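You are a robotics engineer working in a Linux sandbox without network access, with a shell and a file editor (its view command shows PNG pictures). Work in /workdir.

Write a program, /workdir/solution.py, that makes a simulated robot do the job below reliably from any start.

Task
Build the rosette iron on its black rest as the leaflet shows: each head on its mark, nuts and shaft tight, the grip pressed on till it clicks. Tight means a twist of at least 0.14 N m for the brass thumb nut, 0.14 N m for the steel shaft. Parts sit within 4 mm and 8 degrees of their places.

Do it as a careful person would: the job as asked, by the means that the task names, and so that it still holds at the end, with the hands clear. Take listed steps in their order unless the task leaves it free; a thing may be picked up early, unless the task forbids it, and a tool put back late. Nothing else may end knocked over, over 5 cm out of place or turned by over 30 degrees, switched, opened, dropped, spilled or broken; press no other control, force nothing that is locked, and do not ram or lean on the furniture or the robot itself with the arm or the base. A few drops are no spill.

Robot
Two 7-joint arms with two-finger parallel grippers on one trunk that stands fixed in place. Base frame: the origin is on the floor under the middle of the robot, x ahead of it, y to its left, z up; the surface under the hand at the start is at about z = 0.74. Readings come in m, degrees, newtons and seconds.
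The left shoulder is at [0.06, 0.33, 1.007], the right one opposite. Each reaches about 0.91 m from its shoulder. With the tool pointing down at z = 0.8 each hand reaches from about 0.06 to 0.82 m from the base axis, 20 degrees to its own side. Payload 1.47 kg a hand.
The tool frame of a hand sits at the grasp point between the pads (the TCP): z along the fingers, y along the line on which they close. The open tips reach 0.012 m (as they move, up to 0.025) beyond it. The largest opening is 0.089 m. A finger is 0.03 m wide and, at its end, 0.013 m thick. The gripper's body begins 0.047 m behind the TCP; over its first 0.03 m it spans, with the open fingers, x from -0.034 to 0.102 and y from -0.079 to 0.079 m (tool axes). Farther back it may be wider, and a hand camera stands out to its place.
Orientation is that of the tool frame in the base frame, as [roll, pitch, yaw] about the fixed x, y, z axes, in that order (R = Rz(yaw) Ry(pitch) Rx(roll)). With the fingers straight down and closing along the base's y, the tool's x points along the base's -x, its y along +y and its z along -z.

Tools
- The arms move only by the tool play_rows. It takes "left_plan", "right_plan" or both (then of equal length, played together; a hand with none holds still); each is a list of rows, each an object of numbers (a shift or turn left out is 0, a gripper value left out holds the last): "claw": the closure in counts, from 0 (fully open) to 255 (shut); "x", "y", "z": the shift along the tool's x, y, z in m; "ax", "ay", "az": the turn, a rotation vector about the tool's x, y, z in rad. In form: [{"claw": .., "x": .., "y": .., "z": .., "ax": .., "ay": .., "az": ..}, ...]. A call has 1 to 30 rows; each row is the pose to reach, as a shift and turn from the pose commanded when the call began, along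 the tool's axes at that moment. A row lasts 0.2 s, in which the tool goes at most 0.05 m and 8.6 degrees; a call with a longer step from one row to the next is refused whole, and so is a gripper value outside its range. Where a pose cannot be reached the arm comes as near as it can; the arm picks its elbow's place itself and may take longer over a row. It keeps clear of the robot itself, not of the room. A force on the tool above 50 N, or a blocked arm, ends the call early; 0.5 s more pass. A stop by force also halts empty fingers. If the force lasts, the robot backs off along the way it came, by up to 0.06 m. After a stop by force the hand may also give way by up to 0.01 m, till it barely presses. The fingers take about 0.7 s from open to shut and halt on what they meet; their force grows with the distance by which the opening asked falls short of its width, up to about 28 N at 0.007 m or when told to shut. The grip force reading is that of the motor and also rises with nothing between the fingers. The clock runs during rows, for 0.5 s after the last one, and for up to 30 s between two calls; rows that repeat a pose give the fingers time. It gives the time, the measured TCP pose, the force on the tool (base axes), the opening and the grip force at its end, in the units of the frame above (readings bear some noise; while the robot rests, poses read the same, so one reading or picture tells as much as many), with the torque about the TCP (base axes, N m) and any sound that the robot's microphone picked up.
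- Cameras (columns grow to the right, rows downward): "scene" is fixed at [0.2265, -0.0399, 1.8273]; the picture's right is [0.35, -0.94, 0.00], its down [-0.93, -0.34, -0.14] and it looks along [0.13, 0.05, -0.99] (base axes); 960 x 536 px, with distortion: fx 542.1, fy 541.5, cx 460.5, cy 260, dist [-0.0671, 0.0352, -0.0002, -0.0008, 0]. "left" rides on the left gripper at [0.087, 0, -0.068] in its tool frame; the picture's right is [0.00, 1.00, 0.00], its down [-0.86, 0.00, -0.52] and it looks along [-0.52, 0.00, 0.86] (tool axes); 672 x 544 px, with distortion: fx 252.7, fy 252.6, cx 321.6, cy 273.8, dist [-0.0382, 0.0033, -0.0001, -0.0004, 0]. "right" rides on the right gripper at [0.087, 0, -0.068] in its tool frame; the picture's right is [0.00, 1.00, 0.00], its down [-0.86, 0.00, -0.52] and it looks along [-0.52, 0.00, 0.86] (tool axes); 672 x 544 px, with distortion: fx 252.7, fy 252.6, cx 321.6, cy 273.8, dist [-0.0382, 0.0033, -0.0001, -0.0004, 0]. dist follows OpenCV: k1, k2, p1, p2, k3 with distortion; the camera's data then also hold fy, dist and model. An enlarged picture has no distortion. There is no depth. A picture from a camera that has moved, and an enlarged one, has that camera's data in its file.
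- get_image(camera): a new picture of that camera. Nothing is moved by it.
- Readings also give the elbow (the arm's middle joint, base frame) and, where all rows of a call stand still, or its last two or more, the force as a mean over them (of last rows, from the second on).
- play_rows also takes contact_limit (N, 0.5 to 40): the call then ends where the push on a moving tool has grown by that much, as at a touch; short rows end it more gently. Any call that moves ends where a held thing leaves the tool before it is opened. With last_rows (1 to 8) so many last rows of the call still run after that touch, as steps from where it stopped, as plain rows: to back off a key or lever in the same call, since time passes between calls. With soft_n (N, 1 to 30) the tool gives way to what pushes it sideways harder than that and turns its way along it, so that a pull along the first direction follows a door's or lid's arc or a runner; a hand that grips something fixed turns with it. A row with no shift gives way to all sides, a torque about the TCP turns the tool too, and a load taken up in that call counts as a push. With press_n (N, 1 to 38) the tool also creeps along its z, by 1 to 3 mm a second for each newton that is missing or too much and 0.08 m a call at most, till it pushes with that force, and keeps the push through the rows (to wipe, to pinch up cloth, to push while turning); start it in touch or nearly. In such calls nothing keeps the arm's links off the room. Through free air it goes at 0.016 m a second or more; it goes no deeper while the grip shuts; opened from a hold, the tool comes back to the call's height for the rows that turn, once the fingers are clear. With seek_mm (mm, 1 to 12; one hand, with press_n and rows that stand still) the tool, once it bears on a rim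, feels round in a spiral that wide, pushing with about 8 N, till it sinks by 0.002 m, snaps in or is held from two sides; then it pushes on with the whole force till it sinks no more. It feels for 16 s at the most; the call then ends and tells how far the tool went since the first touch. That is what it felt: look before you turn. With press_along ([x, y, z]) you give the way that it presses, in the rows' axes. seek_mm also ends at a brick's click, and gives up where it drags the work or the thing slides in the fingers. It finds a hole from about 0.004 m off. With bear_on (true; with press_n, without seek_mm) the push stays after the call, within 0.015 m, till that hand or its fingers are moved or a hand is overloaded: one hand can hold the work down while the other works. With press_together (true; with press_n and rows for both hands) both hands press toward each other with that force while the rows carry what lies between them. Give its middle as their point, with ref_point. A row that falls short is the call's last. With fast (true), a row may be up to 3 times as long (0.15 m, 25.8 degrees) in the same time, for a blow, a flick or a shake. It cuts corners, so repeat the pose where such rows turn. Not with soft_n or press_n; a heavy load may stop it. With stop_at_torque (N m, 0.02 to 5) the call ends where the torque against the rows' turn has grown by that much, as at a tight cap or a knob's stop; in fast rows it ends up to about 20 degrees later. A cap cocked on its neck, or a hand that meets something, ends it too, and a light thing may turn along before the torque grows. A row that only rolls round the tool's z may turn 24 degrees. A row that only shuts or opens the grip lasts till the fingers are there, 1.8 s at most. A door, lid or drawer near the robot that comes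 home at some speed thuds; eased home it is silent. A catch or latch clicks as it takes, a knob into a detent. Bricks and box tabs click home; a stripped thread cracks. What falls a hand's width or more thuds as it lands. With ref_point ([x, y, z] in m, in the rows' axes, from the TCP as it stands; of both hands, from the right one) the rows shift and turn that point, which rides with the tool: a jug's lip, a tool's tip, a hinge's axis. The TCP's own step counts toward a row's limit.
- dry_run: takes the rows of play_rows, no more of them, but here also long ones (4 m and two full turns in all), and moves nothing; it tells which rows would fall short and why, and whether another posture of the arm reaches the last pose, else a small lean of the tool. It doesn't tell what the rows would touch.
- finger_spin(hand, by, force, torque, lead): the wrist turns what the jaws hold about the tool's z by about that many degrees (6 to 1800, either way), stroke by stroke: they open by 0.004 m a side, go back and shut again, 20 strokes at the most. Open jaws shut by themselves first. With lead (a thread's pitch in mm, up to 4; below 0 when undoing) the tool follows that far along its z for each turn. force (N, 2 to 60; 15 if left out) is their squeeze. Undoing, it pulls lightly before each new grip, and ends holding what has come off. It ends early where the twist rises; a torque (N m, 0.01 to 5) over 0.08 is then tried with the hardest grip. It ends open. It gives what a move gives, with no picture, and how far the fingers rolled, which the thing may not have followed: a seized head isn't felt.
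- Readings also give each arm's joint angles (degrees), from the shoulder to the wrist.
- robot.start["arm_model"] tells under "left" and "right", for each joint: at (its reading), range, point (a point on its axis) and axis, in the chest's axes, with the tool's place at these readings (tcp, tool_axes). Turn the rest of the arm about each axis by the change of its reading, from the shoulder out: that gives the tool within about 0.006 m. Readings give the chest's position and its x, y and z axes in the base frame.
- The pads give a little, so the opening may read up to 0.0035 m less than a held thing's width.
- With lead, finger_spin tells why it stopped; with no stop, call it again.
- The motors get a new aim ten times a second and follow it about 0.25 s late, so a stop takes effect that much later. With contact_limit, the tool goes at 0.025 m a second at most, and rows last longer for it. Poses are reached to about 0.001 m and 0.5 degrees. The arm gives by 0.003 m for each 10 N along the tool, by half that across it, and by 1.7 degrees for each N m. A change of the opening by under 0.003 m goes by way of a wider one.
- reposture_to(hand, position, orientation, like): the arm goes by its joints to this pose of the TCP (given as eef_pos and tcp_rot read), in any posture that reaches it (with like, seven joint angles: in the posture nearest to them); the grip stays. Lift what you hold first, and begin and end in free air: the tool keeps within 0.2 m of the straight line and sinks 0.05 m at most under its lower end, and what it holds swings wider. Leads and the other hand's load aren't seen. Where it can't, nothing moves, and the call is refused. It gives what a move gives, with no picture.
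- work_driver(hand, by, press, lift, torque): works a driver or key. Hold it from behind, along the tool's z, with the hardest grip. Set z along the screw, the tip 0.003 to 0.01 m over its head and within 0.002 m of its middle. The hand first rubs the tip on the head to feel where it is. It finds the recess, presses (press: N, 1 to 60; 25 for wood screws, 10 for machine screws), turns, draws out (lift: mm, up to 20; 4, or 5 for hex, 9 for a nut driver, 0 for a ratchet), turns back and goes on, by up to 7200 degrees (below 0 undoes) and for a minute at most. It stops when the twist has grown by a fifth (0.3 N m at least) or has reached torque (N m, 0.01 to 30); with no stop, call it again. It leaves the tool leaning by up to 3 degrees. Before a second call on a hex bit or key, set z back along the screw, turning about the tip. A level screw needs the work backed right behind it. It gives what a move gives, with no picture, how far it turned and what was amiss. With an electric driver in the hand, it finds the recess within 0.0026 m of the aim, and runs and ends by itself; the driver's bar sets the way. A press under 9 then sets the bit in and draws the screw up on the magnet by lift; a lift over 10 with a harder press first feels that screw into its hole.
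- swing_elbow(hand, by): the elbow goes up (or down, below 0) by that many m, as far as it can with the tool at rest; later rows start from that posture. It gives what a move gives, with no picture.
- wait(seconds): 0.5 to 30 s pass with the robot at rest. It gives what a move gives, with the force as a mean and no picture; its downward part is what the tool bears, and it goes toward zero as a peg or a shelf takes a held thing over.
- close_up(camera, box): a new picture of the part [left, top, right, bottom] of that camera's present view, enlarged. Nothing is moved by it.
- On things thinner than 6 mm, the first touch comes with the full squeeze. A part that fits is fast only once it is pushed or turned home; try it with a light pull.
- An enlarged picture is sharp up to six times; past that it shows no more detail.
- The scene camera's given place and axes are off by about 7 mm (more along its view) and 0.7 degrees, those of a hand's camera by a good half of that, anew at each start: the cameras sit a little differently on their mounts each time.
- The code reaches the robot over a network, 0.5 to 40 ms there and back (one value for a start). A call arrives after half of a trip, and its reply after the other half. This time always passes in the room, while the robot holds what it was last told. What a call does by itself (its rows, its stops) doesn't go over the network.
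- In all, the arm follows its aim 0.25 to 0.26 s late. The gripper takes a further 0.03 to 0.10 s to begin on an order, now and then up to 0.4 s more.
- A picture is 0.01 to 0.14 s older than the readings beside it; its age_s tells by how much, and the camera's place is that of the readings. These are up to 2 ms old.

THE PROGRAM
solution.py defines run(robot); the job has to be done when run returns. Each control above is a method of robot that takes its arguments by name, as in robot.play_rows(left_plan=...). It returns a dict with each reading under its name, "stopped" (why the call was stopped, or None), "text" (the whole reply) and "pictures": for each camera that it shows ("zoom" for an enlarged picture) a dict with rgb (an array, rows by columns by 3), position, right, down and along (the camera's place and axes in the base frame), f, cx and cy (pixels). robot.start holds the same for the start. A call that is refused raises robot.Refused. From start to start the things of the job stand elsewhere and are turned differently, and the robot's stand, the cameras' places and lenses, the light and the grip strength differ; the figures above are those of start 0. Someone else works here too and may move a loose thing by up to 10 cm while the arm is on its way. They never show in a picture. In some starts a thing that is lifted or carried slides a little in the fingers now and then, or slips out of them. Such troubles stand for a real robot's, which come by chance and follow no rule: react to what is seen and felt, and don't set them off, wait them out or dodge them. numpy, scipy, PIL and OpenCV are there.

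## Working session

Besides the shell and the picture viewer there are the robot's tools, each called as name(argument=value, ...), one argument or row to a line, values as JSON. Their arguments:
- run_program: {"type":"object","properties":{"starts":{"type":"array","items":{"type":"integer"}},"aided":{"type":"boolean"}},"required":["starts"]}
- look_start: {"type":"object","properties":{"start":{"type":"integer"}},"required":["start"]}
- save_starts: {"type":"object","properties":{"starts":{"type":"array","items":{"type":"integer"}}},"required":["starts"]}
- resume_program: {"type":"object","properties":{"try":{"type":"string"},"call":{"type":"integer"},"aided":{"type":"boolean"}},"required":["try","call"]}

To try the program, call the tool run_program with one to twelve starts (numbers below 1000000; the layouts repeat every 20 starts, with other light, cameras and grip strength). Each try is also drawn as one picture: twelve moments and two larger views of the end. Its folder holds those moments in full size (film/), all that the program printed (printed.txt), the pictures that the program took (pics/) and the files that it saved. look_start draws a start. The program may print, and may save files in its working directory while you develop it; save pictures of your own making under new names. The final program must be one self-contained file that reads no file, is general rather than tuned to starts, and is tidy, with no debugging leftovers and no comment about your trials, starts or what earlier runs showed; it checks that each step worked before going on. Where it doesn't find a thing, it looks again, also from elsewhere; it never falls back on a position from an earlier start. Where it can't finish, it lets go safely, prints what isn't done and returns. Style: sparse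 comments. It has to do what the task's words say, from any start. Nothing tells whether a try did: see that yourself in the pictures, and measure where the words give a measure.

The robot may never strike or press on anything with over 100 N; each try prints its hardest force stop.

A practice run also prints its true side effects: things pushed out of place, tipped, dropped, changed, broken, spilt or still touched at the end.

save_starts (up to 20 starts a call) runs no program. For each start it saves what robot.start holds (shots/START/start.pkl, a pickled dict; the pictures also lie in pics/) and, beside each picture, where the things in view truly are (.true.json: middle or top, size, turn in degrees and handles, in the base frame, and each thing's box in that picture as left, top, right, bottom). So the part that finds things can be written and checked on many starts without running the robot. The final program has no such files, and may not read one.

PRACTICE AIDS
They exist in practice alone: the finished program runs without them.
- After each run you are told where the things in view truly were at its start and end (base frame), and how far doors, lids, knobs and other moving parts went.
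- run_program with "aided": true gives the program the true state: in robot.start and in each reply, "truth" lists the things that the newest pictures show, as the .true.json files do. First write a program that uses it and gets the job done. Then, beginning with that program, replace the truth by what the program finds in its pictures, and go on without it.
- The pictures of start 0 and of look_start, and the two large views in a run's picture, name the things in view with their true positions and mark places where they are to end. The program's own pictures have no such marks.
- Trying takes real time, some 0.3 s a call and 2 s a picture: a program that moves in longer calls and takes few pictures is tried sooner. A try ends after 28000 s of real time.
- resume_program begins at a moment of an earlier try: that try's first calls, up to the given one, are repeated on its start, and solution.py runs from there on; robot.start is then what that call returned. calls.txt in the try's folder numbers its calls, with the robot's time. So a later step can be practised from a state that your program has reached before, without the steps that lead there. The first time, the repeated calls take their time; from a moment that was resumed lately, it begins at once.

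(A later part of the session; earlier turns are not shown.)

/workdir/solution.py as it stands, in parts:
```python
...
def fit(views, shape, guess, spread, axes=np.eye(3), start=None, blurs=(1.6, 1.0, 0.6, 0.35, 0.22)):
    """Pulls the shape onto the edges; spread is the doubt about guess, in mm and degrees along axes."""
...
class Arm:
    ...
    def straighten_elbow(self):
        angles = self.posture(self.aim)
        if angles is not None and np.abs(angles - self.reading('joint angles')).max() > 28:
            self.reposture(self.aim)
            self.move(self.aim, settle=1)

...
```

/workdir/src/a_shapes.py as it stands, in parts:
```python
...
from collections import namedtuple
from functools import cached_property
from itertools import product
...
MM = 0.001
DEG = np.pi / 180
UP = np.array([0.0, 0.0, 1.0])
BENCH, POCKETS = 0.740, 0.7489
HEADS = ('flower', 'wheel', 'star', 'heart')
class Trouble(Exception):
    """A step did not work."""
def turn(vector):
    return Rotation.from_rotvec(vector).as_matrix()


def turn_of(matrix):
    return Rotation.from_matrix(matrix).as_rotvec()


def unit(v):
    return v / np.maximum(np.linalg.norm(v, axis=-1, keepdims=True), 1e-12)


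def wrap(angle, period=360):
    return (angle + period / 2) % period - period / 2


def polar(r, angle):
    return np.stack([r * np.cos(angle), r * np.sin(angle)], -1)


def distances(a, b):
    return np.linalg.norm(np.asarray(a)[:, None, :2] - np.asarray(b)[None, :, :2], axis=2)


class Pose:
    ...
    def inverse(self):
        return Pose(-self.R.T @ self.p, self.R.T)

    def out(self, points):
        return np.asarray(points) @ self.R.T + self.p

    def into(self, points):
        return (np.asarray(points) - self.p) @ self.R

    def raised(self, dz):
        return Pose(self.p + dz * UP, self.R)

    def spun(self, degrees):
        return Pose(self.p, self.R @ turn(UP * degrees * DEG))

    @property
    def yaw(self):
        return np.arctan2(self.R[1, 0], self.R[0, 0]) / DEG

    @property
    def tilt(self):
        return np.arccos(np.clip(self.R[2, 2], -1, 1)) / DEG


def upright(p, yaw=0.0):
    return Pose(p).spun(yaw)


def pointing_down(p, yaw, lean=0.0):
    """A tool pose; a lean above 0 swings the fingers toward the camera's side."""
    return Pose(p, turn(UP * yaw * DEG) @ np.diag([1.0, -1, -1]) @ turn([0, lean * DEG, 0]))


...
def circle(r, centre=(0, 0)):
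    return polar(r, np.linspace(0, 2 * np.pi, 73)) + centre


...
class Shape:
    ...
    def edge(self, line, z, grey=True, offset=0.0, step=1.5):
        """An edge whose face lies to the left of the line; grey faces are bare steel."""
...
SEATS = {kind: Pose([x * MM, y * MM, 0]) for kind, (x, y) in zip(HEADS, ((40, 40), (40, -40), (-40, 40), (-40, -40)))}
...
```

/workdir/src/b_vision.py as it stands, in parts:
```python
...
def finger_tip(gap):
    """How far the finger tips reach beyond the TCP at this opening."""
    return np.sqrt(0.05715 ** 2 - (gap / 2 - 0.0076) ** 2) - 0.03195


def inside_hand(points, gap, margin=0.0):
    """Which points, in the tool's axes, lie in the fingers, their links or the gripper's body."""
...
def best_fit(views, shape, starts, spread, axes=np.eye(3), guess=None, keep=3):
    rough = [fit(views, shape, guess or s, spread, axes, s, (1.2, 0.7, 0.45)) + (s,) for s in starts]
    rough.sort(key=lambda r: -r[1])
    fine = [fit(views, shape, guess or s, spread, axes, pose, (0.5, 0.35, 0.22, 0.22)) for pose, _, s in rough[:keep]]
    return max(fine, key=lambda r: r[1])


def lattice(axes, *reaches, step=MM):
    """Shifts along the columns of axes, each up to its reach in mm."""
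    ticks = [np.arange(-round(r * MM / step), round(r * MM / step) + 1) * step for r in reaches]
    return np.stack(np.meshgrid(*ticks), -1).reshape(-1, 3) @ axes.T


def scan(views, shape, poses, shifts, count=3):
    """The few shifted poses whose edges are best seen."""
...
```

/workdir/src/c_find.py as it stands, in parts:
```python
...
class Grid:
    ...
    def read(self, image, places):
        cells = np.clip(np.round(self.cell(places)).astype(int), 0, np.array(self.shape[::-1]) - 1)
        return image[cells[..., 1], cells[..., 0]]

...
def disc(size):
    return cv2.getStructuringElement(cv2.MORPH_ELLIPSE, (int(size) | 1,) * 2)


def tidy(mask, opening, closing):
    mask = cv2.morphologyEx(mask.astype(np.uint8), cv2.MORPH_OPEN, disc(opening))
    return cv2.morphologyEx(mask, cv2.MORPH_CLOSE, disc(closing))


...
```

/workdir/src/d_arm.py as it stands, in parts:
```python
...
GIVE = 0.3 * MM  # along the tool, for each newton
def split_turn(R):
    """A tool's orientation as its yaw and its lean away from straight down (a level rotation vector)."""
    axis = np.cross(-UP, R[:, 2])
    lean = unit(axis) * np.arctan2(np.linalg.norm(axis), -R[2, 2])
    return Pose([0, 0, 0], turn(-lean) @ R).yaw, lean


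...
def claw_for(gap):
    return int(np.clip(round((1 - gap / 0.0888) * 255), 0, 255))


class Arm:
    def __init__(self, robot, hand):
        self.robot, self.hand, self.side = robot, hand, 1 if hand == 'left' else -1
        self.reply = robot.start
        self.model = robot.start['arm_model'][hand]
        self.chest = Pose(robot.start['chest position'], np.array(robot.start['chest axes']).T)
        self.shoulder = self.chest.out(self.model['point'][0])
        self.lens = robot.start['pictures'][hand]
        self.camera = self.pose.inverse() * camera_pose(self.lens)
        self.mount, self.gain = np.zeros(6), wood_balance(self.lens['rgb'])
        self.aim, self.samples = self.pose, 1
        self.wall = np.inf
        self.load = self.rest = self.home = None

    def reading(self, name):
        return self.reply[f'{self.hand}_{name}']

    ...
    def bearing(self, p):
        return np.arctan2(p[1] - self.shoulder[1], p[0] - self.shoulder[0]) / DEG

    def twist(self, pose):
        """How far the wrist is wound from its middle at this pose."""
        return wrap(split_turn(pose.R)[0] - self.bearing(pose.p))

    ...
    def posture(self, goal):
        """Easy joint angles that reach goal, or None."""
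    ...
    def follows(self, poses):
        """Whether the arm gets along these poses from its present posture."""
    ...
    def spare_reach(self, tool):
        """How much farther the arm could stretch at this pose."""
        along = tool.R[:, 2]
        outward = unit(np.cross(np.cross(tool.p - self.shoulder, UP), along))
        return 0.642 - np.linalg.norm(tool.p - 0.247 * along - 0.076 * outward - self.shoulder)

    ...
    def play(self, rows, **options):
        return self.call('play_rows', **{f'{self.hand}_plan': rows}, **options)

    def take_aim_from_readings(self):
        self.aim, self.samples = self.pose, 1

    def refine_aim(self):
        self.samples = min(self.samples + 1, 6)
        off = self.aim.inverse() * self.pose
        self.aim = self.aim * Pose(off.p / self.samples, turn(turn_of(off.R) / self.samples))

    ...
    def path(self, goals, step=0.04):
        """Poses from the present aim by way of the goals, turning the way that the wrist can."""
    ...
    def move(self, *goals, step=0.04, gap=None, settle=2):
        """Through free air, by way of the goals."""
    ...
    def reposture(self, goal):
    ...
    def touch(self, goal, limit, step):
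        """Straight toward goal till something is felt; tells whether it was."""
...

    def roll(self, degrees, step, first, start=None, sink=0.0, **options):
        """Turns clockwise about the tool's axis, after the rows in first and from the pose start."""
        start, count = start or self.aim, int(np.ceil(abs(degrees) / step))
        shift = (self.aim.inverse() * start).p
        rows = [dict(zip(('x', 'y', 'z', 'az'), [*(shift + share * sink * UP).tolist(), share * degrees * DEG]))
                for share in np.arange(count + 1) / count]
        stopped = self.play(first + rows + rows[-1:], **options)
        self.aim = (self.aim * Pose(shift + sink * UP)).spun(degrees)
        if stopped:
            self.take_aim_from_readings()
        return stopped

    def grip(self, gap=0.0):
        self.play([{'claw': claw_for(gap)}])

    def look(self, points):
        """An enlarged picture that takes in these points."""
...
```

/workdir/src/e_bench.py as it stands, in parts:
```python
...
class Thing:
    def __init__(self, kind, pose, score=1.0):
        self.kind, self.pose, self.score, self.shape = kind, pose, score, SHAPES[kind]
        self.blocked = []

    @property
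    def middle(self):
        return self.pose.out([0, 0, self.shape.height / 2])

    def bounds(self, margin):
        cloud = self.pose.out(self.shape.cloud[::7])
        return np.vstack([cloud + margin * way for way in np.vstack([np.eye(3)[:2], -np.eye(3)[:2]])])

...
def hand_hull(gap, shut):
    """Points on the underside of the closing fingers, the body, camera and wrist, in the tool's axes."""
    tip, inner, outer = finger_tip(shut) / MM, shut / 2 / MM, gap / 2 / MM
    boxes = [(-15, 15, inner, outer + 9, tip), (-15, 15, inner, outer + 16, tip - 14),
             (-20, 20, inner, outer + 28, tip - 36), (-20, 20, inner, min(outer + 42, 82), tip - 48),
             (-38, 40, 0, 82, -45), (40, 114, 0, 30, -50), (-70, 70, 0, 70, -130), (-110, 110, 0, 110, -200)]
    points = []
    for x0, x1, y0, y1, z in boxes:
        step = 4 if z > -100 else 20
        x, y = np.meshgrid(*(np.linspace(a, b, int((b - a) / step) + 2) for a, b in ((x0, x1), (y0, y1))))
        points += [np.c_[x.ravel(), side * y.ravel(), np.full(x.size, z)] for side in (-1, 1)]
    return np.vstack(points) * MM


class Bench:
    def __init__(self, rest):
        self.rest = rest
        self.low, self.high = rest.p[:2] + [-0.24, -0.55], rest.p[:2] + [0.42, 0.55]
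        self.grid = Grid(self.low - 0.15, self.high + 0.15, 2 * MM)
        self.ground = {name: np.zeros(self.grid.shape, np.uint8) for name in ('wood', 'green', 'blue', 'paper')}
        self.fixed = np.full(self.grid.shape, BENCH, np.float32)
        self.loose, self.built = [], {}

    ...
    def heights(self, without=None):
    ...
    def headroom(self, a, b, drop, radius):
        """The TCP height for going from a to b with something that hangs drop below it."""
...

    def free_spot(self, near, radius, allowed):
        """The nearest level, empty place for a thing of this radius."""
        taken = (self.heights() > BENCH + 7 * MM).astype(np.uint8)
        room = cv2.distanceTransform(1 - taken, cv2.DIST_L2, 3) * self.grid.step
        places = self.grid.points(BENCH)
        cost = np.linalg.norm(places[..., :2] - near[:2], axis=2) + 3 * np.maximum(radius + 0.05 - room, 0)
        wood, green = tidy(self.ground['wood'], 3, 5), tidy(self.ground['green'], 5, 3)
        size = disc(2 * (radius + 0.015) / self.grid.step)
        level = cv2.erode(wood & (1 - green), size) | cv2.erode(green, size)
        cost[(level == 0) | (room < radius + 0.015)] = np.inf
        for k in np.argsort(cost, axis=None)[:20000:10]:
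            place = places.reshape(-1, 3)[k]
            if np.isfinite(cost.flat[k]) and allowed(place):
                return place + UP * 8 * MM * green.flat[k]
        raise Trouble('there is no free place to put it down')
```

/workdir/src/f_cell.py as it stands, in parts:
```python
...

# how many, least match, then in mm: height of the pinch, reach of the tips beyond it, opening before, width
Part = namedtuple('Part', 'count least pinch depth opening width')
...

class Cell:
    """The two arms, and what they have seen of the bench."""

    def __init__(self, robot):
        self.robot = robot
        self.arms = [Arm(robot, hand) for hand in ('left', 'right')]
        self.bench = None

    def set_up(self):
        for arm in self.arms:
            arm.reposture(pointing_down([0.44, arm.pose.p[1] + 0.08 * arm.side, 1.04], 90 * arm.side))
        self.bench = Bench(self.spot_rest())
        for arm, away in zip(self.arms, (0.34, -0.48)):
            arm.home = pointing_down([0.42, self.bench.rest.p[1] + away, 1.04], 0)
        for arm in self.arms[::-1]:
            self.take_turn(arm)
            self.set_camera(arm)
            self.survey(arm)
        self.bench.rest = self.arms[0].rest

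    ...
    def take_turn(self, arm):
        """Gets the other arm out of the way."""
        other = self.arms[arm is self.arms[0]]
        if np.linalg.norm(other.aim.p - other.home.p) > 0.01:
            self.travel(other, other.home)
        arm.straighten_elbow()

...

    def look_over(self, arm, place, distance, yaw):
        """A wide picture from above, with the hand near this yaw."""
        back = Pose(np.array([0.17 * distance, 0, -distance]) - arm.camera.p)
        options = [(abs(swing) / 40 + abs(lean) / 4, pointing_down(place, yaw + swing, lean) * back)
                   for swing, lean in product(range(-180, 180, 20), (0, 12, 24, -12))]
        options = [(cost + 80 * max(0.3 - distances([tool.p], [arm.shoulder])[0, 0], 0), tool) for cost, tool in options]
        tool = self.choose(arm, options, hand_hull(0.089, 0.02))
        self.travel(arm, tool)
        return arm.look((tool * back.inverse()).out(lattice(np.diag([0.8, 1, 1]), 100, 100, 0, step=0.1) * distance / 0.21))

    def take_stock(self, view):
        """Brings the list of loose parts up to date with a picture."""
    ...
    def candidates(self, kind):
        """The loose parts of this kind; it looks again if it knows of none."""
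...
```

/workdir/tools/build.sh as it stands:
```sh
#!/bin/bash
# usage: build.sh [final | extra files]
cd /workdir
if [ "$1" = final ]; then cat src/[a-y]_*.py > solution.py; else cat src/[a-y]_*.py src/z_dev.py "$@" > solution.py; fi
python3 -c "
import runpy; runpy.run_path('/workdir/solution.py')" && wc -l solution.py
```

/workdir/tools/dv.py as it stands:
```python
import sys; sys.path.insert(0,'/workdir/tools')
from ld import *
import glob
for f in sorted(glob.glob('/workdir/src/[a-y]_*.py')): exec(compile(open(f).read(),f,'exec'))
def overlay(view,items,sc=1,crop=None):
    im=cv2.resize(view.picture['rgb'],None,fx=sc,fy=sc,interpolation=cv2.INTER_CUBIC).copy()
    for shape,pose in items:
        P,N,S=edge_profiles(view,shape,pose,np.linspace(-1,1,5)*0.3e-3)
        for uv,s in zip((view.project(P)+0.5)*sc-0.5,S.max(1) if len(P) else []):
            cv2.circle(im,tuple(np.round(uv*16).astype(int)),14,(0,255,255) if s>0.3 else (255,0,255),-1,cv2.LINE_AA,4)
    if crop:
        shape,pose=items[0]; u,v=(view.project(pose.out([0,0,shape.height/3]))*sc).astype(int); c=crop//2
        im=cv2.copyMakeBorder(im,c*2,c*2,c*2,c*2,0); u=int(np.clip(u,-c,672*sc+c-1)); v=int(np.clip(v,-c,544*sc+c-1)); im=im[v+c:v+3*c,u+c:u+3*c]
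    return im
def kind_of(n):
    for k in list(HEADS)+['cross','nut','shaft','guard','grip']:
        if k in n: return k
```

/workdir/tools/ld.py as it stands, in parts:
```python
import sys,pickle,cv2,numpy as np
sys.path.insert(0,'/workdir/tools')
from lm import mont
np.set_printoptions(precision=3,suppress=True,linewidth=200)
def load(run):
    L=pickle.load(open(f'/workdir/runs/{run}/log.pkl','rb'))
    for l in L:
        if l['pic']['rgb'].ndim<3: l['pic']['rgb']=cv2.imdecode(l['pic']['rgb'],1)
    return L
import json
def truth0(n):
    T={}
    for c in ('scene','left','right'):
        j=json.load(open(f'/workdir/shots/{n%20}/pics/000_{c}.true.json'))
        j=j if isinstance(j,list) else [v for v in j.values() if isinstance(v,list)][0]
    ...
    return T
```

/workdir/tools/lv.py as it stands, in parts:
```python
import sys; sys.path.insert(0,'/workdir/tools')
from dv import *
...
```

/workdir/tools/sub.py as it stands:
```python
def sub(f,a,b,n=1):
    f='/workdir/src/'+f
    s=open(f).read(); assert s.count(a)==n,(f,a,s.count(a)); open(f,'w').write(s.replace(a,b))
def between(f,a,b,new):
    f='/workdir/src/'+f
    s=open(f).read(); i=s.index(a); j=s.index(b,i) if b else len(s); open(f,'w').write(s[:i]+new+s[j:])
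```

```bash
cd /workdir; python3 - <<'E'
import sys; sys.path.insert(0,'tools')
from sub import *
between('d_arm.py',"    def roll(self","    def grip(self",'''    def roll(self, pivot, shift, gap, degrees, step, push=0.0, sink=0.0, **options):
        """Shifts, sets the fingers, bears down by push and turns clockwise about pivot, sinking on the way."""
        count = int(np.ceil(abs(degrees) / step))
        x, y, z = np.array(shift).tolist()
        rows = [{'x': x, 'y': y, 'z': z}, {'x': x, 'y': y, 'z': z, 'claw': claw_for(gap)}]
        rows += [{'x': x, 'y': y, 'z': z + push + sink * k / count, 'az': degrees * DEG * k / count}
                 for k in range(push == 0, count + 1)]
        stopped = self.play(rows, ref_point=list(pivot), **options)
        self.aim = (self.aim * Pose(np.add(pivot, [x, y, z + push + sink]))).spun(degrees) * Pose(pivot).inverse()
        if stopped:
            self.take_aim_from_readings()
        return stopped

''')
# bench
between('e_bench.py',"    boxes = [(-15","class Bench",'''    boxes = [(-15, 15, inner, outer + 9, tip), (-15, 15, inner, outer + 16, tip - 14),
             (-20, 20, inner, outer + 28, tip - 36), (-20, 20, inner, min(outer + 42, 82), tip - 48),
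             (-38, 40, 0, 82, -45), (40, 114, 0, 30, -50)]
    points = [np.c_[circle(r)[::2], np.full(37, z)] for r, z in ((70, -130), (110, -200), (110, -260))]
    for x0, x1, y0, y1, z in boxes:
        x, y = np.meshgrid(*(np.linspace(a, b, int((b - a) / 4) + 2) for a, b in ((x0, x1), (y0, y1))))
        points += [np.c_[x.ravel(), side * y.ravel(), np.full(x.size, z)] for side in (-1, 1)]
    return np.vstack(points) * MM


''')
between('e_bench.py',"    def free_spot(",None,'''    def free_spots(self, near, radius, allowed):
        """The nearest level, empty places for a thing of this radius."""
        taken = (self.heights() > BENCH + 7 * MM).astype(np.uint8)
        room = cv2.distanceTransform(1 - taken, cv2.DIST_L2, 3) * self.grid.step
        places = self.grid.points(BENCH)
        cost = np.linalg.norm(places[..., :2] - near[:2], axis=2) + 3 * np.maximum(radius + 0.05 - room, 0)
        wood, green = tidy(self.ground['wood'], 3, 5), tidy(self.ground['green'], 5, 3)
        size = disc(2 * (radius + 0.015) / self.grid.step)
        level = cv2.erode(wood & (1 - green), size) | cv2.erode(green, size)
        inside = ((places[..., :2] > self.low + 0.08) & (places[..., :2] < self.high - 0.08)).all(2)
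        cost[(level == 0) | (room < radius + 0.015) | ~inside] = np.inf
        places[..., 2] += 8 * MM * green
        spots = np.zeros((0, 3))
        for k in np.argsort(cost, axis=None)[:np.isfinite(cost).sum():5]:
            place = places.reshape(-1, 3)[k]
            if len(spots) < 12 and distances(spots, [place]).min(initial=1) > 0.05 and allowed(place):
                spots = np.vstack([spots, place])
        return spots
''')
# cell
between('f_cell.py',"# how many, least","class Cell",'''# how many, least match; in mm: height of the pinch, reach of the tips beyond it, opening before, width;
# in degrees: the tilt from which it drops back onto its foot, and its tilt when it lies
Part = namedtuple('Part', 'count least pinch depth opening width stands lies')
PARTS = {'cross': Part(1, 0.35, 11, 4.7, 40, 20, 35, 150),
         **{kind: Part(1, 0.38, 32, 12, 36, 12, 33, 117) for kind in HEADS},
         'guard': Part(1, 0.36, 5, 3.3, 76, 56, 50, 90), 'grip': Part(1, 0.29, 58, 18, 48, 27, 5, 87),
         'shaft': Part(1, 0.32, 47, 9.3, 36, 13, 7, 95), 'nut': Part(4, 0.26, 6, 4, 36, 21, 50, 90)}


''')
sub('f_cell.py',"""            arm.home = pointing_down([0.42, self.bench.rest.p[1] + away, 1.04], 0)
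""","""            arm.home = pointing_down([0.42, self.bench.rest.p[1] + away, 1.04], 0)
            arm.wall = self.bench.high[1] - 5 * MM
""")
between('f_cell.py',"        arm.straighten_elbow()","    def look_over(",'''
    def lifted(self, arm, pose, z):
        pose = pose.raised(max(z - pose.p[2], 0))
        for _ in range(12):
            if arm.spare_reach(pose) < 0.008:
                pose.p -= 0.004 * unit((pose.p - arm.shoulder) * [1, 1, 0])
        return pose

    def travel(self, arm, goal, gap=None):
        """Up, across and down; by the joints where the elbow would not follow."""
        drop, radius = 0.025, 0.06
        if arm.load:
            drop = max(drop, *((tool.p - (tool * arm.load.pose).out(arm.load.shape.cloud))[:, 2].max()
                               for tool in (arm.aim, goal)))
        z = self.bench.headroom(arm.aim.p, goal.p, drop, radius)
        way = [self.lifted(arm, pose, z) for pose in (arm.aim, goal) if pose.p[2] < z - MM] + [goal]
        if not arm.follows(arm.path(way)):
            if arm.aim.p[2] < z + 0.04:
                arm.move(self.lifted(arm, arm.aim, z + 0.045), settle=0)
            arm.reposture(self.lifted(arm, goal, z + 0.045))
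            way = [goal]
        arm.move(*way, gap=gap)

    def choose(self, arm, options, hull, without=None, make=lambda tool: tool):
        """The best of (cost, tool pose, or what make turns into one) that is in reach and has room."""
        crowding, best = self.bench.crowding(hull, without), (100, None)
        for cost, option in sorted(options, key=lambda option: option[0]):
            if cost >= best[0]:
                break
            tool = make(option)
            if tool is not None and abs(arm.twist(tool)) < 155 and arm.spare_reach(tool) > 0.008:
                cost += abs(arm.twist(tool)) / 100 + abs(arm.twist(tool) - arm.twist(arm.aim)) / 80 + crowding(tool)
                if cost < best[0] and arm.posture(tool) is not None:
                    best = cost, tool
        if best[1] is None:
            raise Trouble(f'the {arm.hand} hand has no room or reach there')
        return best[1]

''')
sub('f_cell.py',"options = [(abs(swing) / 40 + abs(lean) / 4,","options = [(abs(swing) / 20 + abs(lean) / 3,")
E
cat > src/g_hands.py <<'E'


# ---------------------------------------------------------------- handling parts

def grasp(kind, yaw, lean=0, shift=0, lift=0):
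    """The tool's pose in the frame of the part that it is to hold."""
    part = PARTS[kind]
    back = (part.depth - lift) * MM - finger_tip(part.width * MM)
    return pointing_down(UP * part.pinch * MM, yaw, lean) * Pose([shift * MM, 0, back])


def levelled(pose):
    return upright(pose.p, pose.yaw)


def askew(hold):
    return 180 - hold.tilt


class Handler(Cell):
    def fetch(self, kind, seat):
        """Takes a part of this kind so that it can be brought to the seat; stands it up or nearer first."""
        for _ in range(6):
            arm, thing = min(product(self.arms, self.candidates(kind)), key=lambda pair: self.effort(*pair, seat))
            self.take_turn(arm)
            self.pick(arm, thing, seat)
            if askew(arm.load.pose) < 28 and self.spare(arm, seat.p) > 0:
                with suppress(Trouble):
                    self.placing(arm, seat)
                    return arm
            self.set_down(arm, seat)
        raise Trouble(f'the {kind} could not be taken upright')

    def spare(self, arm, place):
        """The arm's reach to spare over a place, less a safe distance from the other hand."""
        other = self.arms[arm is self.arms[0]]
        reach = arm.spare_reach(pointing_down([*place[:2], place[2] + 0.12], 0))
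        return min(reach - 0.015, arm.side * (place[1] - other.home.p[1]) - 0.27)

    def effort(self, arm, thing, seat):
        here, there = self.spare(arm, thing.pose.p), self.spare(arm, seat.p)
        parked = np.linalg.norm(arm.aim.p - arm.home.p) < 0.01
        return (2 * (here < 0) - 20 * min(here, 0) + (there < 0) - 3 * min(here, there, 0.08) + 0.1 * parked
                + thing.pose.tilt / 100 + 1.5 * thing.failures.count(arm.hand) - 0.5 * min(thing.score, 1.5))

    def plan_grasp(self, arm, thing, seat, leeway=0.0):
        """The grasp with room for the fingers that is most nearly square to the part."""
        kind, part, pose = thing.kind, PARTS[thing.kind], thing.pose.raised(leeway)
        uphill = np.arctan2(pose.R[2, 1], pose.R[2, 0]) / DEG
        yaws = np.arange(0, 360, 90 if kind == 'cross' else 15) if abs(pose.tilt - 90) > 74 else [uphill, uphill + 180]
        hull = hand_hull(part.opening * MM, part.width * MM)
        floor = thing.lowest + leeway + MM
        lifts = np.arange(0, part.depth - 3.2, 2)
        options = []
        for yaw, lean in product(yaws, range(-180, 180, 6)):
            tool = pose * grasp(kind, yaw, lean)
            if tool.tilt > 117:
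                cost = (abs(lean) - max(pose.tilt - 62, 0)) / 2 + (180 - tool.tilt) ** 2 / 220 + 8 * (lean != 0)
                cost += 25 * sum(abs(wrap(split_turn(tool.R)[0] - hit, 180)) < 25 for hit in thing.blocked)
                if thing.shape.period == 360 and pose.tilt < 30:
                    cost += 40 * (abs(arm.twist(seat * grasp(kind, yaw))) > 140)
                options += [(cost + abs(shift) + 6 * lift / (part.depth - 3), (yaw, lean, shift, lift))
                            for shift, lift in product((0, -4, 4, -7, 7, -10, 10), lifts)]

        def make(option):
            hand = grasp(kind, *option)
            tool, cloud = pose * hand, hand.into(thing.shape.cloud)
            if tool.out(hull[hull[:, 2] > 0.015])[:, 2].min() > floor:
                if not any(inside_hand(cloud, gap * MM).any() for gap in (part.width + 3, part.opening)):
                    return tool
            return None
        return self.choose(arm, options, hull, thing, make)

    def short_of(self, tool, thing):
        """The pose from which the fingers go in."""
        top = max(thing.pose.out(thing.shape.cloud)[:, 2].max() + 0.01, BENCH + 0.05)
        lowest = tool.out([[-0.015, 0, 0.025], [0.015, 0, 0.025]])[:, 2].min()
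        return tool * Pose([0, 0, (top - lowest) / tool.R[2, 2]])

    def measure(self, views, thing):
        """Fits a loose part to two views; a nut may lean or stand on edge."""
        shape = thing.shape
        starts = [thing.pose] + scan(views, shape, [thing.pose], lattice(np.eye(3), 3, 3, 5), 2)
        pose, score = best_fit(views, shape, starts, (4, 4, 4, 6, 6, 6), keep=2)
        if thing.kind == 'nut' and score < 0.4:
            tipped = [turn(np.r_[polar(tilt * DEG, way * DEG), 0]) for tilt in (25, 45, 90) for way in range(0, 360, 30)]
            tipped = [Pose([*thing.middle[:2], BENCH + 0.012], R) * Pose([0, 0, -0.006]) for R in tipped]
            starts = scan(views, shape, tipped, lattice(np.eye(3), 6, 6, 6, step=1.5 * MM), 8)
            other, other_score = best_fit(views, shape, starts, (4, 4, 4, 12, 12, 12))
            if other_score > score + 0.03:
                pose, score = other, other_score
        flat = pose.tilt < (6 if thing.kind == 'nut' else 2)
        if flat:
            pose, score = fit(views, shape, levelled(pose), (2, 2, 2, 0.01, 0.01, 3), blurs=(0.5, 0.35, 0.22))
        return pose, score

    def pick(self, arm, thing, seat):
        part = PARTS[thing.kind]
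        thing.failures.append(arm.hand)
        tool = self.plan_grasp(arm, thing, seat, 0.005)
        wide = self.look_over(arm, thing.middle, 0.27, split_turn(tool.R)[0])
        self.take_stock(wide)
        if thing not in self.bench.loose:
            raise Trouble(f'the {thing.kind} is not where it was')
        self.travel(arm, self.short_of(self.plan_grasp(arm, thing, seat, 0.005), thing), gap=part.opening * MM)
        pose, score = self.measure([wide, arm.look(thing.bounds(0.01))], thing)
        if score < 0.85 * part.least:
            self.bench.loose.remove(thing)
            self.take_stock(self.look_over(arm, thing.middle, 0.33, split_turn(arm.aim.R)[0]))
            raise Trouble(f'the {thing.kind} is not where it was')
        thing.pose = pose
        tool = self.plan_grasp(arm, thing, seat)
        above = self.short_of(tool, thing)
        if np.linalg.norm(turn_of(above.R @ arm.aim.R.T)) > 20 * DEG:
            self.travel(arm, above)
        else:
            arm.move(above, settle=1)
        if arm.touch(tool, 4, 4 * MM):
            if np.linalg.norm(arm.pose.p - tool.p) > 2 * MM:
                thing.blocked.append(split_turn(tool.R)[0])
                arm.move(above, step=0.02)
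                raise Trouble(f'the fingers met something beside the {thing.kind}')
            arm.move(arm.aim.raised(1.5 * MM), settle=0)
        arm.grip()
        if abs(arm.gap - part.width * MM) > 3.5 * MM:
            thing.blocked.append(split_turn(tool.R)[0])
            arm.grip(part.opening * MM)
            arm.move(above, step=0.02)
            raise Trouble(f'the fingers missed the {thing.kind}')
        hold = arm.pose.inverse() * thing.pose
        hold = Pose(hold.p, turn(np.cross(hold.R[:, 2], unit(hold.R[:, 2] * [1, 0, 1]))) @ hold.R)
        hold.p[1] = arm.jaws[1]
        self.bench.loose.remove(thing)
        arm.load = Thing(thing.kind, hold)

    def placing(self, arm, seat):
        """The seat, turned by the part's symmetry to suit the wrist."""
        hold, width = arm.load.pose, PARTS[arm.load.kind].width * MM
        options = [(0, seat.spun(yaw) * hold.inverse()) for yaw in range(0, 360, arm.load.shape.period or 15)]
        return self.choose(arm, options, hand_hull(width + 0.012, width)) * hold

    def present(self, arm, seat, height, around):
        """Brings the load over its seat and takes a picture of both."""
        tool = (seat * arm.load.pose.inverse()).raised(height)
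        if distances([tool.p], [arm.aim.p])[0, 0] < 0.01 and np.linalg.norm(turn_of(tool.R @ arm.aim.R.T)) < 20 * DEG:
            arm.move(tool)
        else:
            self.travel(arm, tool)
        held = Thing(arm.load.kind, arm.pose * arm.load.pose)
        view = arm.look(np.vstack([held.bounds(8 * MM), around]))
        self.check_hold(arm, view)
        return view

    def check_hold(self, arm, view):
        """Finds how the load lies in the fingers; it may have slid and swung about the pads."""
        load, axes = arm.load, view.tool.R
        pose, score = fit([view], load.shape, view.tool * load.pose, (0.8, 0.5, 0.4, 0.5, 0.7, 2), axes)
        pinch = Pose(load.pose.out(UP * PARTS[load.kind].pinch * MM))
        swung = [view.tool * pinch * Pose([0, 0, 0], turn([0, pitch * DEG, 0])) * pinch.inverse() * load.pose
                 for pitch in range(-24, 25, 4)]
        starts = scan([view], load.shape, swung, lattice(axes, 5, 0, 7) + 4 * MM * axes[:, 2], 5)
        slid, slid_score = best_fit([view], load.shape, starts, (3, 0.5, 3, 0.5, 4, 2), axes)
        if slid_score > 1.15 * score + 0.02:
            pose, score = slid, slid_score
        load.pose, load.score = view.tool.inverse() * pose, score
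        if score < 0.6 * PARTS[load.kind].least:
            raise Trouble(f'the {load.kind} does not lie in the fingers as it was taken')
        arm.jaws[1] += 0.5 * (load.pose.out(UP * PARTS[load.kind].pinch * MM)[1] - arm.jaws[1])

    def insert(self, arm, seat, entry, home, nudges):
        """Lowers the load, which first meets its mate entry above the seat; tells whether it got within home."""
        hold = arm.load.pose
        for nudge in nudges:
            tool = Pose(seat.p + [*nudge, 0], seat.R) * hold.inverse()
            arm.move(tool.raised(entry + 3 * MM), step=0.02, settle=1)
            for limit in (3, 4, 5):
                arm.touch(tool.raised(home[0] - MM), limit, 2 * MM)
                height = (arm.pose * hold).p[2] - seat.p[2]
                if height < home[1] or arm.reading('wrist_force')[2] > 2 and height > entry - 2.5 * MM:
                    break
            if home[0] < height < home[1]:
                return True
        arm.move(tool.raised(entry + 0.01), step=0.02, settle=0)
        return False

    def release(self, arm):
        """Lets go and rises clear of the part."""
        thing = Thing(arm.load.kind, arm.pose * arm.load.pose)
        arm.grip(PARTS[thing.kind].width * MM + 0.012)
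        arm.load = None
        self.withdraw(arm, thing)
        return thing

    def withdraw(self, arm, thing):
        arm.move(self.short_of(arm.aim, thing) * Pose([0, 0, -0.015]), step=0.025)

    def set_down(self, arm, seat):
        """Puts the load on a free place, upright if it can, else so that the next grasp can stand it up."""
        load, part = arm.load, PARTS[arm.load.kind]
        takers = [other for other in self.arms if self.spare(other, seat.p) > 0]

        def allowed(place):
            far = distances([place], [arm.shoulder])[0, 0] > 0.36
            return far and self.spare(arm, place) > 0.01 and any(self.spare(other, place) > 0.01 for other in takers)

        spots = self.bench.free_spots(arm.aim.p, load.shape.reach, allowed)
        hull = hand_hull(part.width * MM + 0.012, part.width * MM)
        square = np.arctan2(load.pose.R[0, 2], -load.pose.R[2, 2]) / DEG
        options = []
        for lean in wrap(square + np.arange(0, 360, 5)):
            tool = pointing_down([0, 0, 0], 0, lean)
            held = Thing(load.kind, tool * load.pose)
            drop = max(held.lowest - tool.out(hull[hull[:, 2] > 0.015])[:, 2].min() + MM, 0)
            tilt = held.pose.tilt
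            cost = tilt / 3 if tilt < part.stands else 35 + abs(tilt - part.lies) * (1 if tilt < 120 else 0.6)
            if abs(lean) < 72:
                tool.p -= [*held.middle[:2], held.lowest - drop]
                for (k, spot), swing in product(enumerate(spots), range(-150, 151, 30)):
                    away = 0 if tilt < part.stands else abs(wrap(swing + 180 * (held.pose.R[0, 2] > 0))) / 10
                    options.append((cost + drop / MM + k / 2 + away + lean ** 2 / 500, (spot, swing, tool)))
        tool = self.choose(arm, options, hull, make=lambda o: upright(o[0], arm.bearing(o[0]) + o[1]) * o[2])
        self.travel(arm, tool.raised(0.02))
        arm.touch(tool.raised(-0.008), 3, 2 * MM)
        thing = self.release(arm)
        if thing.pose.tilt < 8:
            thing.pose = levelled(thing.pose)
            self.bench.loose.append(thing)
        else:
            self.look_for(arm, thing.kind, thing.middle)

    def look_for(self, arm, kind, place):
        self.take_stock(self.look_over(arm, [*place[:2], BENCH], 0.33, split_turn(arm.aim.R)[0]))
E
cat > src/h_job.py <<'E'


# ---------------------------------------------------------------- the leaflet's steps

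SHOULDER, CROSS_TOP, HUB_TOP, GUARD_SEAT, GRIP_SEAT = 0.046, 0.004, 0.018, 0.048, 0.059
NUDGES = [np.zeros((1, 2)), np.vstack([[0, 0], polar(1.3 * MM, np.arange(0, 360, 90) * DEG)]),
          polar(2.2 * MM, np.arange(30, 360, 60) * DEG)]

# in mm: pitch, height of the finger tips over the seat
Thread = namedtuple('Thread', 'pitch tips')
THREADS = {'nut': Thread(1.0, 3.5), 'shaft': Thread(1.25, 41.7)}


class Job(Handler):
    PUSH, SNUG, TIGHT = 8, 0.1, 0.2

    def __init__(self, robot):
        super().__init__(robot)
        self.done = set()

    def locate(self, view, name, spread=(1, 1, 0.2, 0.2, 0.2, 2)):
        """Refreshes the pose of a part that is already built in."""
        thing = self.bench.built[name]
        pose, score = fit([view], thing.shape, thing.pose, spread, blurs=(1.0, 0.6, 0.35, 0.22))
        if score > 0.6 * PARTS[thing.kind].least:
            thing.pose = pose
        return thing.pose

    def bring(self, kind, seat_for, mates, entry, home):
        """Fetches a part and lowers it onto its mates; the hand still holds it."""
        arm = self.fetch(kind, seat_for(self.arms[0]))
        for nudges in NUDGES:
            seat = self.placing(arm, seat_for(arm))
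            things = [self.bench.built[name] for name in mates] or [Thing(kind, seat)]
            view = self.present(arm, seat, entry + 0.028, np.vstack([thing.bounds(0) for thing in things]))
            for name in mates:
                self.locate(view, name)
            seat = self.placing(arm, seat_for(arm))
            if self.insert(arm, seat, entry, np.array(home) * MM, nudges):
                return arm, seat
        raise Trouble(f'the {kind} did not go home')

    def seat_head(self, kind):
        arm, seat = self.bring(kind, lambda arm: arm.rest * SEATS[kind], [], 4 * MM, (-3, 1.8))
        head = self.release(arm)
        view = arm.look(head.bounds(5 * MM))
        head.pose, score = fit([view], head.shape, head.pose, (1.5, 1.5, 0.7, 2, 2, 4))
        off = seat.inverse() * head.pose
        if score < 0.3 or np.linalg.norm(off.p) > 1.8 * MM or off.tilt > 2.5 or abs(off.yaw) > 3:
            self.bench.loose.append(head)
            raise Trouble(f'the {kind} head is not on its mark')
        head.pose = upright([*head.pose.p[:2], seat.p[2]], head.pose.yaw)
        self.bench.built[kind] = head

    def cross_seat(self, _=None):
        studs = np.array([self.bench.built[kind].pose.p for kind in HEADS])
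        spokes = studs - studs.mean(0)
        yaw = np.angle(((spokes[:, 0] + 1j * spokes[:, 1]) ** 4).sum() * -1) / 4 / DEG
        return upright([*studs.mean(0)[:2], POCKETS + SHOULDER], yaw)

    def lay_cross(self):
        arm, seat = self.bring('cross', self.cross_seat, HEADS, 20 * MM, (-3, 2))
        cross = self.bench.built['cross'] = self.release(arm)
        cross.pose = seat
        self.locate(arm.look(cross.bounds(5 * MM)), 'cross')

    def nut_seat(self, head):
        return upright([*self.bench.built[head].pose.p[:2], POCKETS + SHOULDER + CROSS_TOP])

    def hub_seat(self, _=None):
        return upright([*self.bench.built['cross'].pose.p[:2], POCKETS + SHOULDER + HUB_TOP])

    def screw_nut(self, head):
        arm, seat = self.bring('nut', lambda _: self.nut_seat(head), [head], 16 * MM, (3, 9))
        self.screw(arm, seat, f'{head} nut')
        self.locate(arm.look(self.bench.built[head].bounds(5 * MM)), head, (1, 1, 0.2, 0.2, 0.2, 8))

    def screw_shaft(self):
        arm, seat = self.bring('shaft', self.hub_seat, ['cross'], 12 * MM, (3, 9))
        self.screw(arm, seat, 'shaft')
        self.locate(arm.look(self.bench.built['shaft'].bounds(5 * MM)), 'shaft')

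    def screw(self, arm, seat, name):
        """Runs the part down stroke by stroke, at one height, and pulls it tight."""
        kind = arm.load.kind
        thread, width = THREADS[kind], PARTS[kind].width * MM
        thing = self.bench.built[name] = Thing(kind, arm.pose * arm.load.pose)
        centre = seat.p + UP * (thread.tips * MM + finger_tip(width))
        arm.grip(width + 0.009)
        arm.load = None
        level = pointing_down(centre, split_turn(arm.aim.R)[0]) * Pose(-arm.jaws)
        arm.move(level.raised(2 * MM), level, step=0.006)
        push, snug = GIVE * self.PUSH, False
        for _ in range(14):
            arm.roll(arm.jaws, [0, 0, 0], width + 0.009, arm.twist(arm.aim) - 150, 24)
            arm.refine_aim()
            lead = thread.pitch * MM * 300 / 360
            snug = arm.roll(arm.jaws, arm.aim.into(centre) - arm.jaws, 0, 300, 24, push, lead, stop_at_torque=self.SNUG)
            self.let_up(arm, centre, 0 if snug else push, width)
            if snug:
                break
        for _ in range(2):
            arm.roll(arm.jaws, [0, 0, 0], width + 0.009, min(arm.twist(arm.aim) + 60, -20), 24)
            arm.refine_aim()
            tight = arm.roll(arm.jaws, arm.aim.into(centre) - arm.jaws, 0, 48, 3, push, stop_at_torque=self.TIGHT)
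            self.let_up(arm, centre, 0 if tight else push, width)
        thing.pose = seat
        self.withdraw(arm, thing)

    def let_up(self, arm, centre, push, width):
        rise = arm.aim.into(centre)[2]
        arm.play([{'z': -push}, {'z': -push, 'claw': claw_for(width + 0.009)}, {'z': rise}])
        arm.aim = arm.aim * Pose(rise * UP)

    def shaft_seat(self, height):
        shaft = self.bench.built['shaft'].pose
        return upright([*shaft.out(0.1 * UP)[:2], self.hub_seat().p[2] + height])

    def slide_guard(self):
        arm, _ = self.bring('guard', lambda _: self.shaft_seat(GUARD_SEAT), ['shaft'], 47 * MM, (-3, 2))
        self.bench.built['guard'] = self.release(arm)

    def press_grip(self):
        arm, seat = self.bring('grip', lambda _: self.shaft_seat(GRIP_SEAT), ['shaft'], 43 * MM, (-3, 20))
        tool = seat * arm.load.pose.inverse()
        for force in (12, 18):
            arm.touch(Pose([*arm.aim.p[:2], tool.p[2] - 8 * MM], arm.aim.R), force, MM)
            if 'snap' in arm.reply['text']:
                break
        grip = self.bench.built['grip'] = self.release(arm)
        arm.look(grip.bounds(0.03))

    def steps(self):
        studs = sorted(HEADS, key=lambda kind: self.spare(self.arms[1], (self.bench.rest * SEATS[kind]).p))
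        return ([(f'the {kind} head', self.seat_head, kind) for kind in HEADS] + [('the cross', self.lay_cross)]
                + [(f'the nut on the {kind} head', self.screw_nut, kind) for kind in studs]
                + [('the shaft', self.screw_shaft), ('the guard', self.slide_guard), ('the grip', self.press_grip)])

    def recover(self):
        for arm in self.arms:
            if arm.load and arm.gap > 3 * MM:
                self.set_down(arm, self.bench.rest)
            elif arm.load:
                kind, arm.load = arm.load.kind, None
                self.look_for(arm, kind, arm.pose.p)

    def persist(self, name, step, *arguments):
        for _ in range(4):
            try:
                self.recover()
                step(*arguments)
                return True
            except (Trouble, self.robot.Refused) as trouble:
                print(f'{name}: {trouble}')
        return False

    def build(self):
        self.set_up()
        steps = self.steps()
        while steps and self.persist(*steps[0]):
            steps.pop(0)
        self.recover()
        for arm in self.arms:
            self.travel(arm, arm.home)
        print('Not done: ' + ', '.join(step[0] for step in steps) if steps else 'The iron is built.')


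def run(robot):
    Job(robot).build()
E
python3 - <<'E'
import sys; sys.path.insert(0,'/workdir/tools')
from sub import *
sub('a_shapes.py',"from functools import cached_property","from contextlib import suppress\nfrom functools import cached_property")
sub('d_arm.py',"        self.wall = np.inf\n","        self.wall, self.jaws = np.inf, np.zeros(3)\n")
sub('e_bench.py',"        self.blocked = []\n","        self.blocked, self.failures = [], []\n")
sub('e_bench.py',"    def bounds(self","""    @property
    def lowest(self):
        return self.pose.out(self.shape.cloud)[:, 2].min()

    def bounds(self""")
E
tools/build.sh
```

```text
1561 solution.py
```

```bash
cd /workdir; cat > tools/t_plan.py <<'E'
import sys,time; sys.path.insert(0,'/workdir/tools')
from dv import *
import pickle
class R: pass
def job_for(n):
    r=R(); r.start=pickle.load(open(f'/workdir/shots/{n}/start.pkl','rb')); j=Job(r); T=truth0(n)
    rest=[t for k,t in T.items() if 'rest' in k][0]
    j.bench=Bench(upright([*rest['centre'][:2],POCKETS],0))
    for arm,away in zip(j.arms,(0.34,-0.48)):
        arm.home=pointing_down([0.42,j.bench.rest.p[1]+away,1.04],0); arm.wall=j.bench.high[1]-5*MM; arm.aim=arm.home; arm.rest=j.bench.rest
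    for k,t in T.items():
        kind=kind_of(k)
        if kind: j.bench.loose.append(Thing(kind,upright([*t['centre'][:2],t['foot_top_z'][0]],t['yaw']+90)))
    j.bench.ground['wood'][:]=1
    return j
if __name__=='__main__':
  for n in range(20):
    j=job_for(n); out=[]; t0=time.time()
    for th in j.bench.loose:
        seat=j.bench.rest*SEATS[th.kind] if th.kind in HEADS else j.bench.rest.raised(0.06)
        arm=min(j.arms,key=lambda a:j.effort(a,th,seat))
        try:
            tool=j.plan_grasp(arm,th,seat); h=tool.inverse()*th.pose
            if askew(h)>1 or j.spare(arm,seat.p)<0: out.append(f'{th.kind}{th.pose.p[:2]} {arm.hand[0]} lean {askew(h):.0f} there {j.spare(arm,seat.p):.2f}')
        except Trouble as e: out.append(f'{th.kind}{th.pose.p[:2]} {arm.hand[0]} FAIL')
    print(n,len(j.bench.loose),f'{time.time()-t0:.1f}s',out)
E
python3 tools/t_plan.py
```

```text
0 12 2.5s []
1 12 2.8s ['nut[ 0.796 -0.11 ] r FAIL']
2 12 2.3s []
3 12 3.0s ['nut[0.372 0.023] l FAIL']
4 12 3.0s ['nut[ 0.631 -0.356] r FAIL']Traceback (most recent call last):
  File "/workdir/tools/t_plan.py", line 18, in <module>
    j=job_for(n); out=[]; t0=time.time()
  File "/workdir/tools/t_plan.py", line 7, in job_for
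    rest=[t for k,t in T.items() if 'rest' in k][0]
         ~~~~~~~~~~~~~~~~~~~~~~~~~~~~~~~~~~~~~~~^^^
IndexError: list index out of range
```

```bash
cd /workdir; python3 - <<'E'
import sys; sys.path.insert(0,'tools')
from t_plan import *
for n in (1,3,4,5):
    T=truth0(n); print(n,[(k,t['centre'],t['tilt'],t['foot_top_z']) for k,t in T.items()])
j=job_for(1); th=[t for t in j.bench.loose if t.pose.p[0]>0.79][0]
for arm in j.arms:
  for lean in (0,12,24,36):
    tool=th.pose*grasp('nut',arm.bearing(th.pose.p),lean)
    print(arm.hand,lean,arm.spare_reach(tool),arm.posture(tool),j.bench.crowding(hand_hull(.036,.021),th)(tool))
E
```

```text
1 [('star head', [0.638, 0.17, 0.773], 0, [0.74, 0.806]), ('heart head', [0.433, 0.445, 0.778], 0, [0.745, 0.811]), ('wheel head', [0.654, 0.266, 0.773], 0, [0.74, 0.806]), ('flower head', [0.635, 0.081, 0.773], 0, [0.74, 0.806]), ('steel cross', [0.484, -0.016, 0.763], 0, [0.748, 0.778]), ('copper splash guard', [0.474, -0.176, 0.753], 0, [0.748, 0.758]), ('nut0.55-0.20', [0.549, -0.204, 0.754], 0, [0.748, 0.76]), ('nut0.390.14', [0.385, 0.142, 0.746], 0, [0.74, 0.752]), ('nut0.80-0.11', [0.796, -0.11, 0.746], 0, [0.74, 0.752]), ('nut0.72-0.14', [0.721, -0.14, 0.746], 0, [0.74, 0.752]), ('steel shaft', [0.61, -0.081, 0.799], 0, [0.748, 0.85]), ('wooden grip', [0.678, -0.26, 0.782], 0, [0.74, 0.824]), ('green drying board', [0.511, -0.098, 0.759], 0, [0.74, 0.778]), ('short mould wall', [0.522, -0.375, 0.779], 0, [0.748, 0.811]), ('yellow mould pin', [0.596, -0.355, 0.78], 2, [0.748, 0.812]), ('black iron rest', [0.5, 0.14, 0.746], 0, [0.74, 0.753])]
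3 [('star head', [0.466, 0.361, 0.778], 0, [0.745, 0.811]), ('heart head', [0.66, 0.415, 0.773], 0, [0.74, 0.806]), ('wheel head', [0.492, 0.528, 0.773], 0, [0.74, 0.806]), ('flower head', [0.348, 0.302, 0.776], 6, [0.739, 0.813]), ('steel cross', [0.475, -0.105, 0.763], 0, [0.748, 0.778]), ('copper splash guard', [0.529, -0.269, 0.745], 0, [0.74, 0.75]), ('nut0.370.02', [0.372, 0.023, 0.75], 90, [0.737, 0.763]), ('nut0.43-0.18', [0.429, -0.183, 0.754], 0, [0.748, 0.76]), ('nut0.55-0.18', [0.551, -0.185, 0.754], 0, [0.748, 0.76]), ('nut0.67-0.18', [0.667, -0.176, 0.746], 0, [0.74, 0.752]), ('steel shaft', [0.585, -0.093, 0.799], 0, [0.748, 0.85]), ('wooden grip', [0.587, 0.108, 0.782], 0, [0.74, 0.824]), ('green drying board', [0.485, -0.105, 0.759], 0, [0.74, 0.778]), ('black iron rest', [0.45, 0.14, 0.746], 0, [0.74, 0.753]), ('green silicone mat', [0.486, 0.352, 0.742], 0, [0.74, 0.745]), ('iron leaflet', [0.785, 0.112, 0.873], 0, [0.74, 1.005])]
4 [('star head', [0.624, 0.196, 0.773], 0, [0.74, 0.806]), ('heart head', [0.6, 0.067, 0.773], 0, [0.74, 0.806]), ('wheel head', [0.479, 0.279, 0.778], 0, [0.745, 0.811]), ('flower head', [0.443, 0.394, 0.773], 0, [0.74, 0.806]), ('steel cross', [0.508, -0.29, 0.763], 0, [0.748, 0.778]), ('copper splash guard', [0.372, -0.248, 0.753], 0, [0.748, 0.758]), ('nut0.34-0.11', [0.338, -0.112, 0.746], 0, [0.74, 0.752]), ('nut0.63-0.36', [0.631, -0.356, 0.75], 46, [0.739, 0.762]), ('nut0.68-0.27', [0.677, -0.273, 0.746], 0, [0.74, 0.752]), ('nut0.43-0.41', [0.426, -0.407, 0.746], 0, [0.74, 0.752]), ('steel shaft', [0.585, -0.243, 0.799], 0, [0.748, 0.85]), ('wooden grip', [0.421, -0.332, 0.79], 0, [0.748, 0.832]), ('green drying board', [0.485, -0.255, 0.759], 0, [0.74, 0.778]), ('green silicone mat', [0.443, 0.216, 0.742], 0, [0.74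, 0.745]), ('black iron rest', [0.45, -0.01, 0.746], 0, [0.74, 0.753]), ('yellow mould pin', [0.546, -0.505, 0.78], 2, [0.748, 0.812])]
5 [('star head', [0.547, 0.169, 0.773], 0, [0.74, 0.806]), ('heart head', [0.455, 0.345, 0.778], 0, [0.745, 0.811]), ('wheel head', [0.579, 0.404, 0.773], 0, [0.74, 0.806]), ('flower head', [0.363, 0.538, 0.773], 0, [0.74, 0.806]), ('steel cross', [0.574, 0.057, 0.759], 4, [0.74, 0.778]), ('copper splash guard', [0.439, -0.112, 0.753], 0, [0.748, 0.758]), ('nut0.63-0.28', [0.63, -0.275, 0.746], 0, [0.74, 0.752]), ('nut0.58-0.19', [0.576, -0.189, 0.754], 0, [0.748, 0.76]), ('nut0.64-0.11', [0.638, -0.113, 0.746], 0, [0.74, 0.752]), ('nut0.36-0.05', [0.361, -0.052, 0.754], 0, [0.748, 0.76]), ('steel shaft', [0.552, -0.104, 0.799], 0, [0.748, 0.85]), ('wooden grip', [0.266, 0.006, 0.782], 0, [0.74, 0.824]), ('green drying board', [0.452, -0.114, 0.759], 0, [0.74, 0.778]), ('yellow mould pin', [0.496, -0.356, 0.78], 2, [0.748, 0.812]), ('green silicone mat', [0.404, 0.353, 0.742], 0, [0.74, 0.745]), ('short mould wall', [0.422, -0.375, 0.779], 0, [0.748, 0.811])]
left 0 -0.1396008224580071 None 0.0
left 12 -0.08563626971422356 None 154.36800000000002
left 24 -0.038721393308697394 None 157.824
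left 36 -0.0026470393173920748 [30.808 79.426  0.    38.316  1.403 26.261 -2.122] 157.824
right 0 -0.050109055568065886 None 0.0
right 12 0.003839257543811203 [16.686 69.322  0.    44.789 -0.271 53.9    1.198] 154.36800000000002
right 24 0.05052872709916556 [16.692 57.92   0.    71.636 -0.97  26.462  1.843] 157.824
right 36 0.08585934993343536 [16.228 55.106  0.    85.056 -5.292  3.867  5.769] 157.824
```

```bash
cd /workdir; python3 - <<'E'
import sys; sys.path.insert(0,'tools')
from sub import *
sub('g_hands.py',"        lifts = np.arange(0, part.depth - 3.2, 2)\n","""        zs = np.arange(part.pinch - 12, part.pinch + 12, 0.5) * MM
        band = np.outer(zs[np.interp(zs, *thing.shape.profile.T, left=0, right=0) > (part.width / 2 - 0.4) * MM], UP)
""")
sub('g_hands.py',"""(cost + abs(shift) + 6 * lift / (part.depth - 3), (yaw, lean, shift, lift))
                            for shift, lift in product((0, -4, 4, -7, 7, -10, 10), lifts)]""","""(cost + abs(shift) + 12 * lift, (yaw, lean, shift, lift * part.depth))
                            for shift, lift in product((0, -4, 4, -7, 7, -10, 10), (0, 0.2, 0.4, 0.6, 0.8))]""")
sub('g_hands.py',"""            tool, cloud = pose * hand, hand.into(thing.shape.cloud)
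            if tool.out(hull[hull[:, 2] > 0.015])[:, 2].min() > floor:
""","""            tool, (x, _, z) = pose * hand, hand.into(band).T
            covered = (np.abs(x) < 13.5 * MM) & (z < finger_tip(part.width * MM) - 3 * MM)
            if covered.sum() > 5 and tool.out(hull[hull[:, 2] > 0.015])[:, 2].min() > floor:
                cloud = hand.into(thing.shape.cloud)
""")
E
cat >> tools/t_plan.py <<'E'
E
python3 - <<'E'
import re
s=open('/workdir/tools/t_plan.py').read()
s=s.replace("    rest=[t for k,t in T.items() if 'rest' in k][0]\n","    rest=([t for k,t in T.items() if 'rest' in k]+[dict(centre=[0.45,0.09])])[0]\n")
s=s.replace("t['foot_top_z'][0]]","max(t['foot_top_z'][0],0.74)]")
s=s.replace("print(n,len","print(n,len").replace("out.append(f'{th.kind}{th.pose.p[:2]} {arm.hand[0]} lean {askew(h):.0f} there","out.append(f'{th.kind}{th.pose.p[:2]} {arm.hand[0]} lean {askew(h):.0f} hold {h.p*1e3} there")
open('/workdir/tools/t_plan.py','w').write(s)
E
python3 tools/t_plan.py
```

```text
0 12 2.5s []
1 12 3.9s ['nut[ 0.796 -0.11 ] r lean 12 hold [ 2.753  0.    30.195] there 0.03']
2 12 2.5s []
3 12 2.6s []
4 12 2.5s []
5 12 4.1s ['flower[0.363 0.538] l lean 12 hold [ 6.653  0.    44.478] there 0.21']
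6 12 3.8s []
7 12 4.5s []
8 12 3.5s []
9 12 2.6s []
10 12 4.2s []
11 12 4.0s []
12 12 3.5s []
13 12 13.2s ['nut[ 0.267 -0.296] r lean 6 hold [ 0.627  0.    27.894] there 0.07']
14 12 2.4s []
15 12 2.4s []
16 12 2.5s []
17 12 2.4s []
18 12 2.5s []
19 12 4.7s ['nut[0.565 0.07 ] l lean 6 hold [-3.373  0.    28.694] there 0.21']
```

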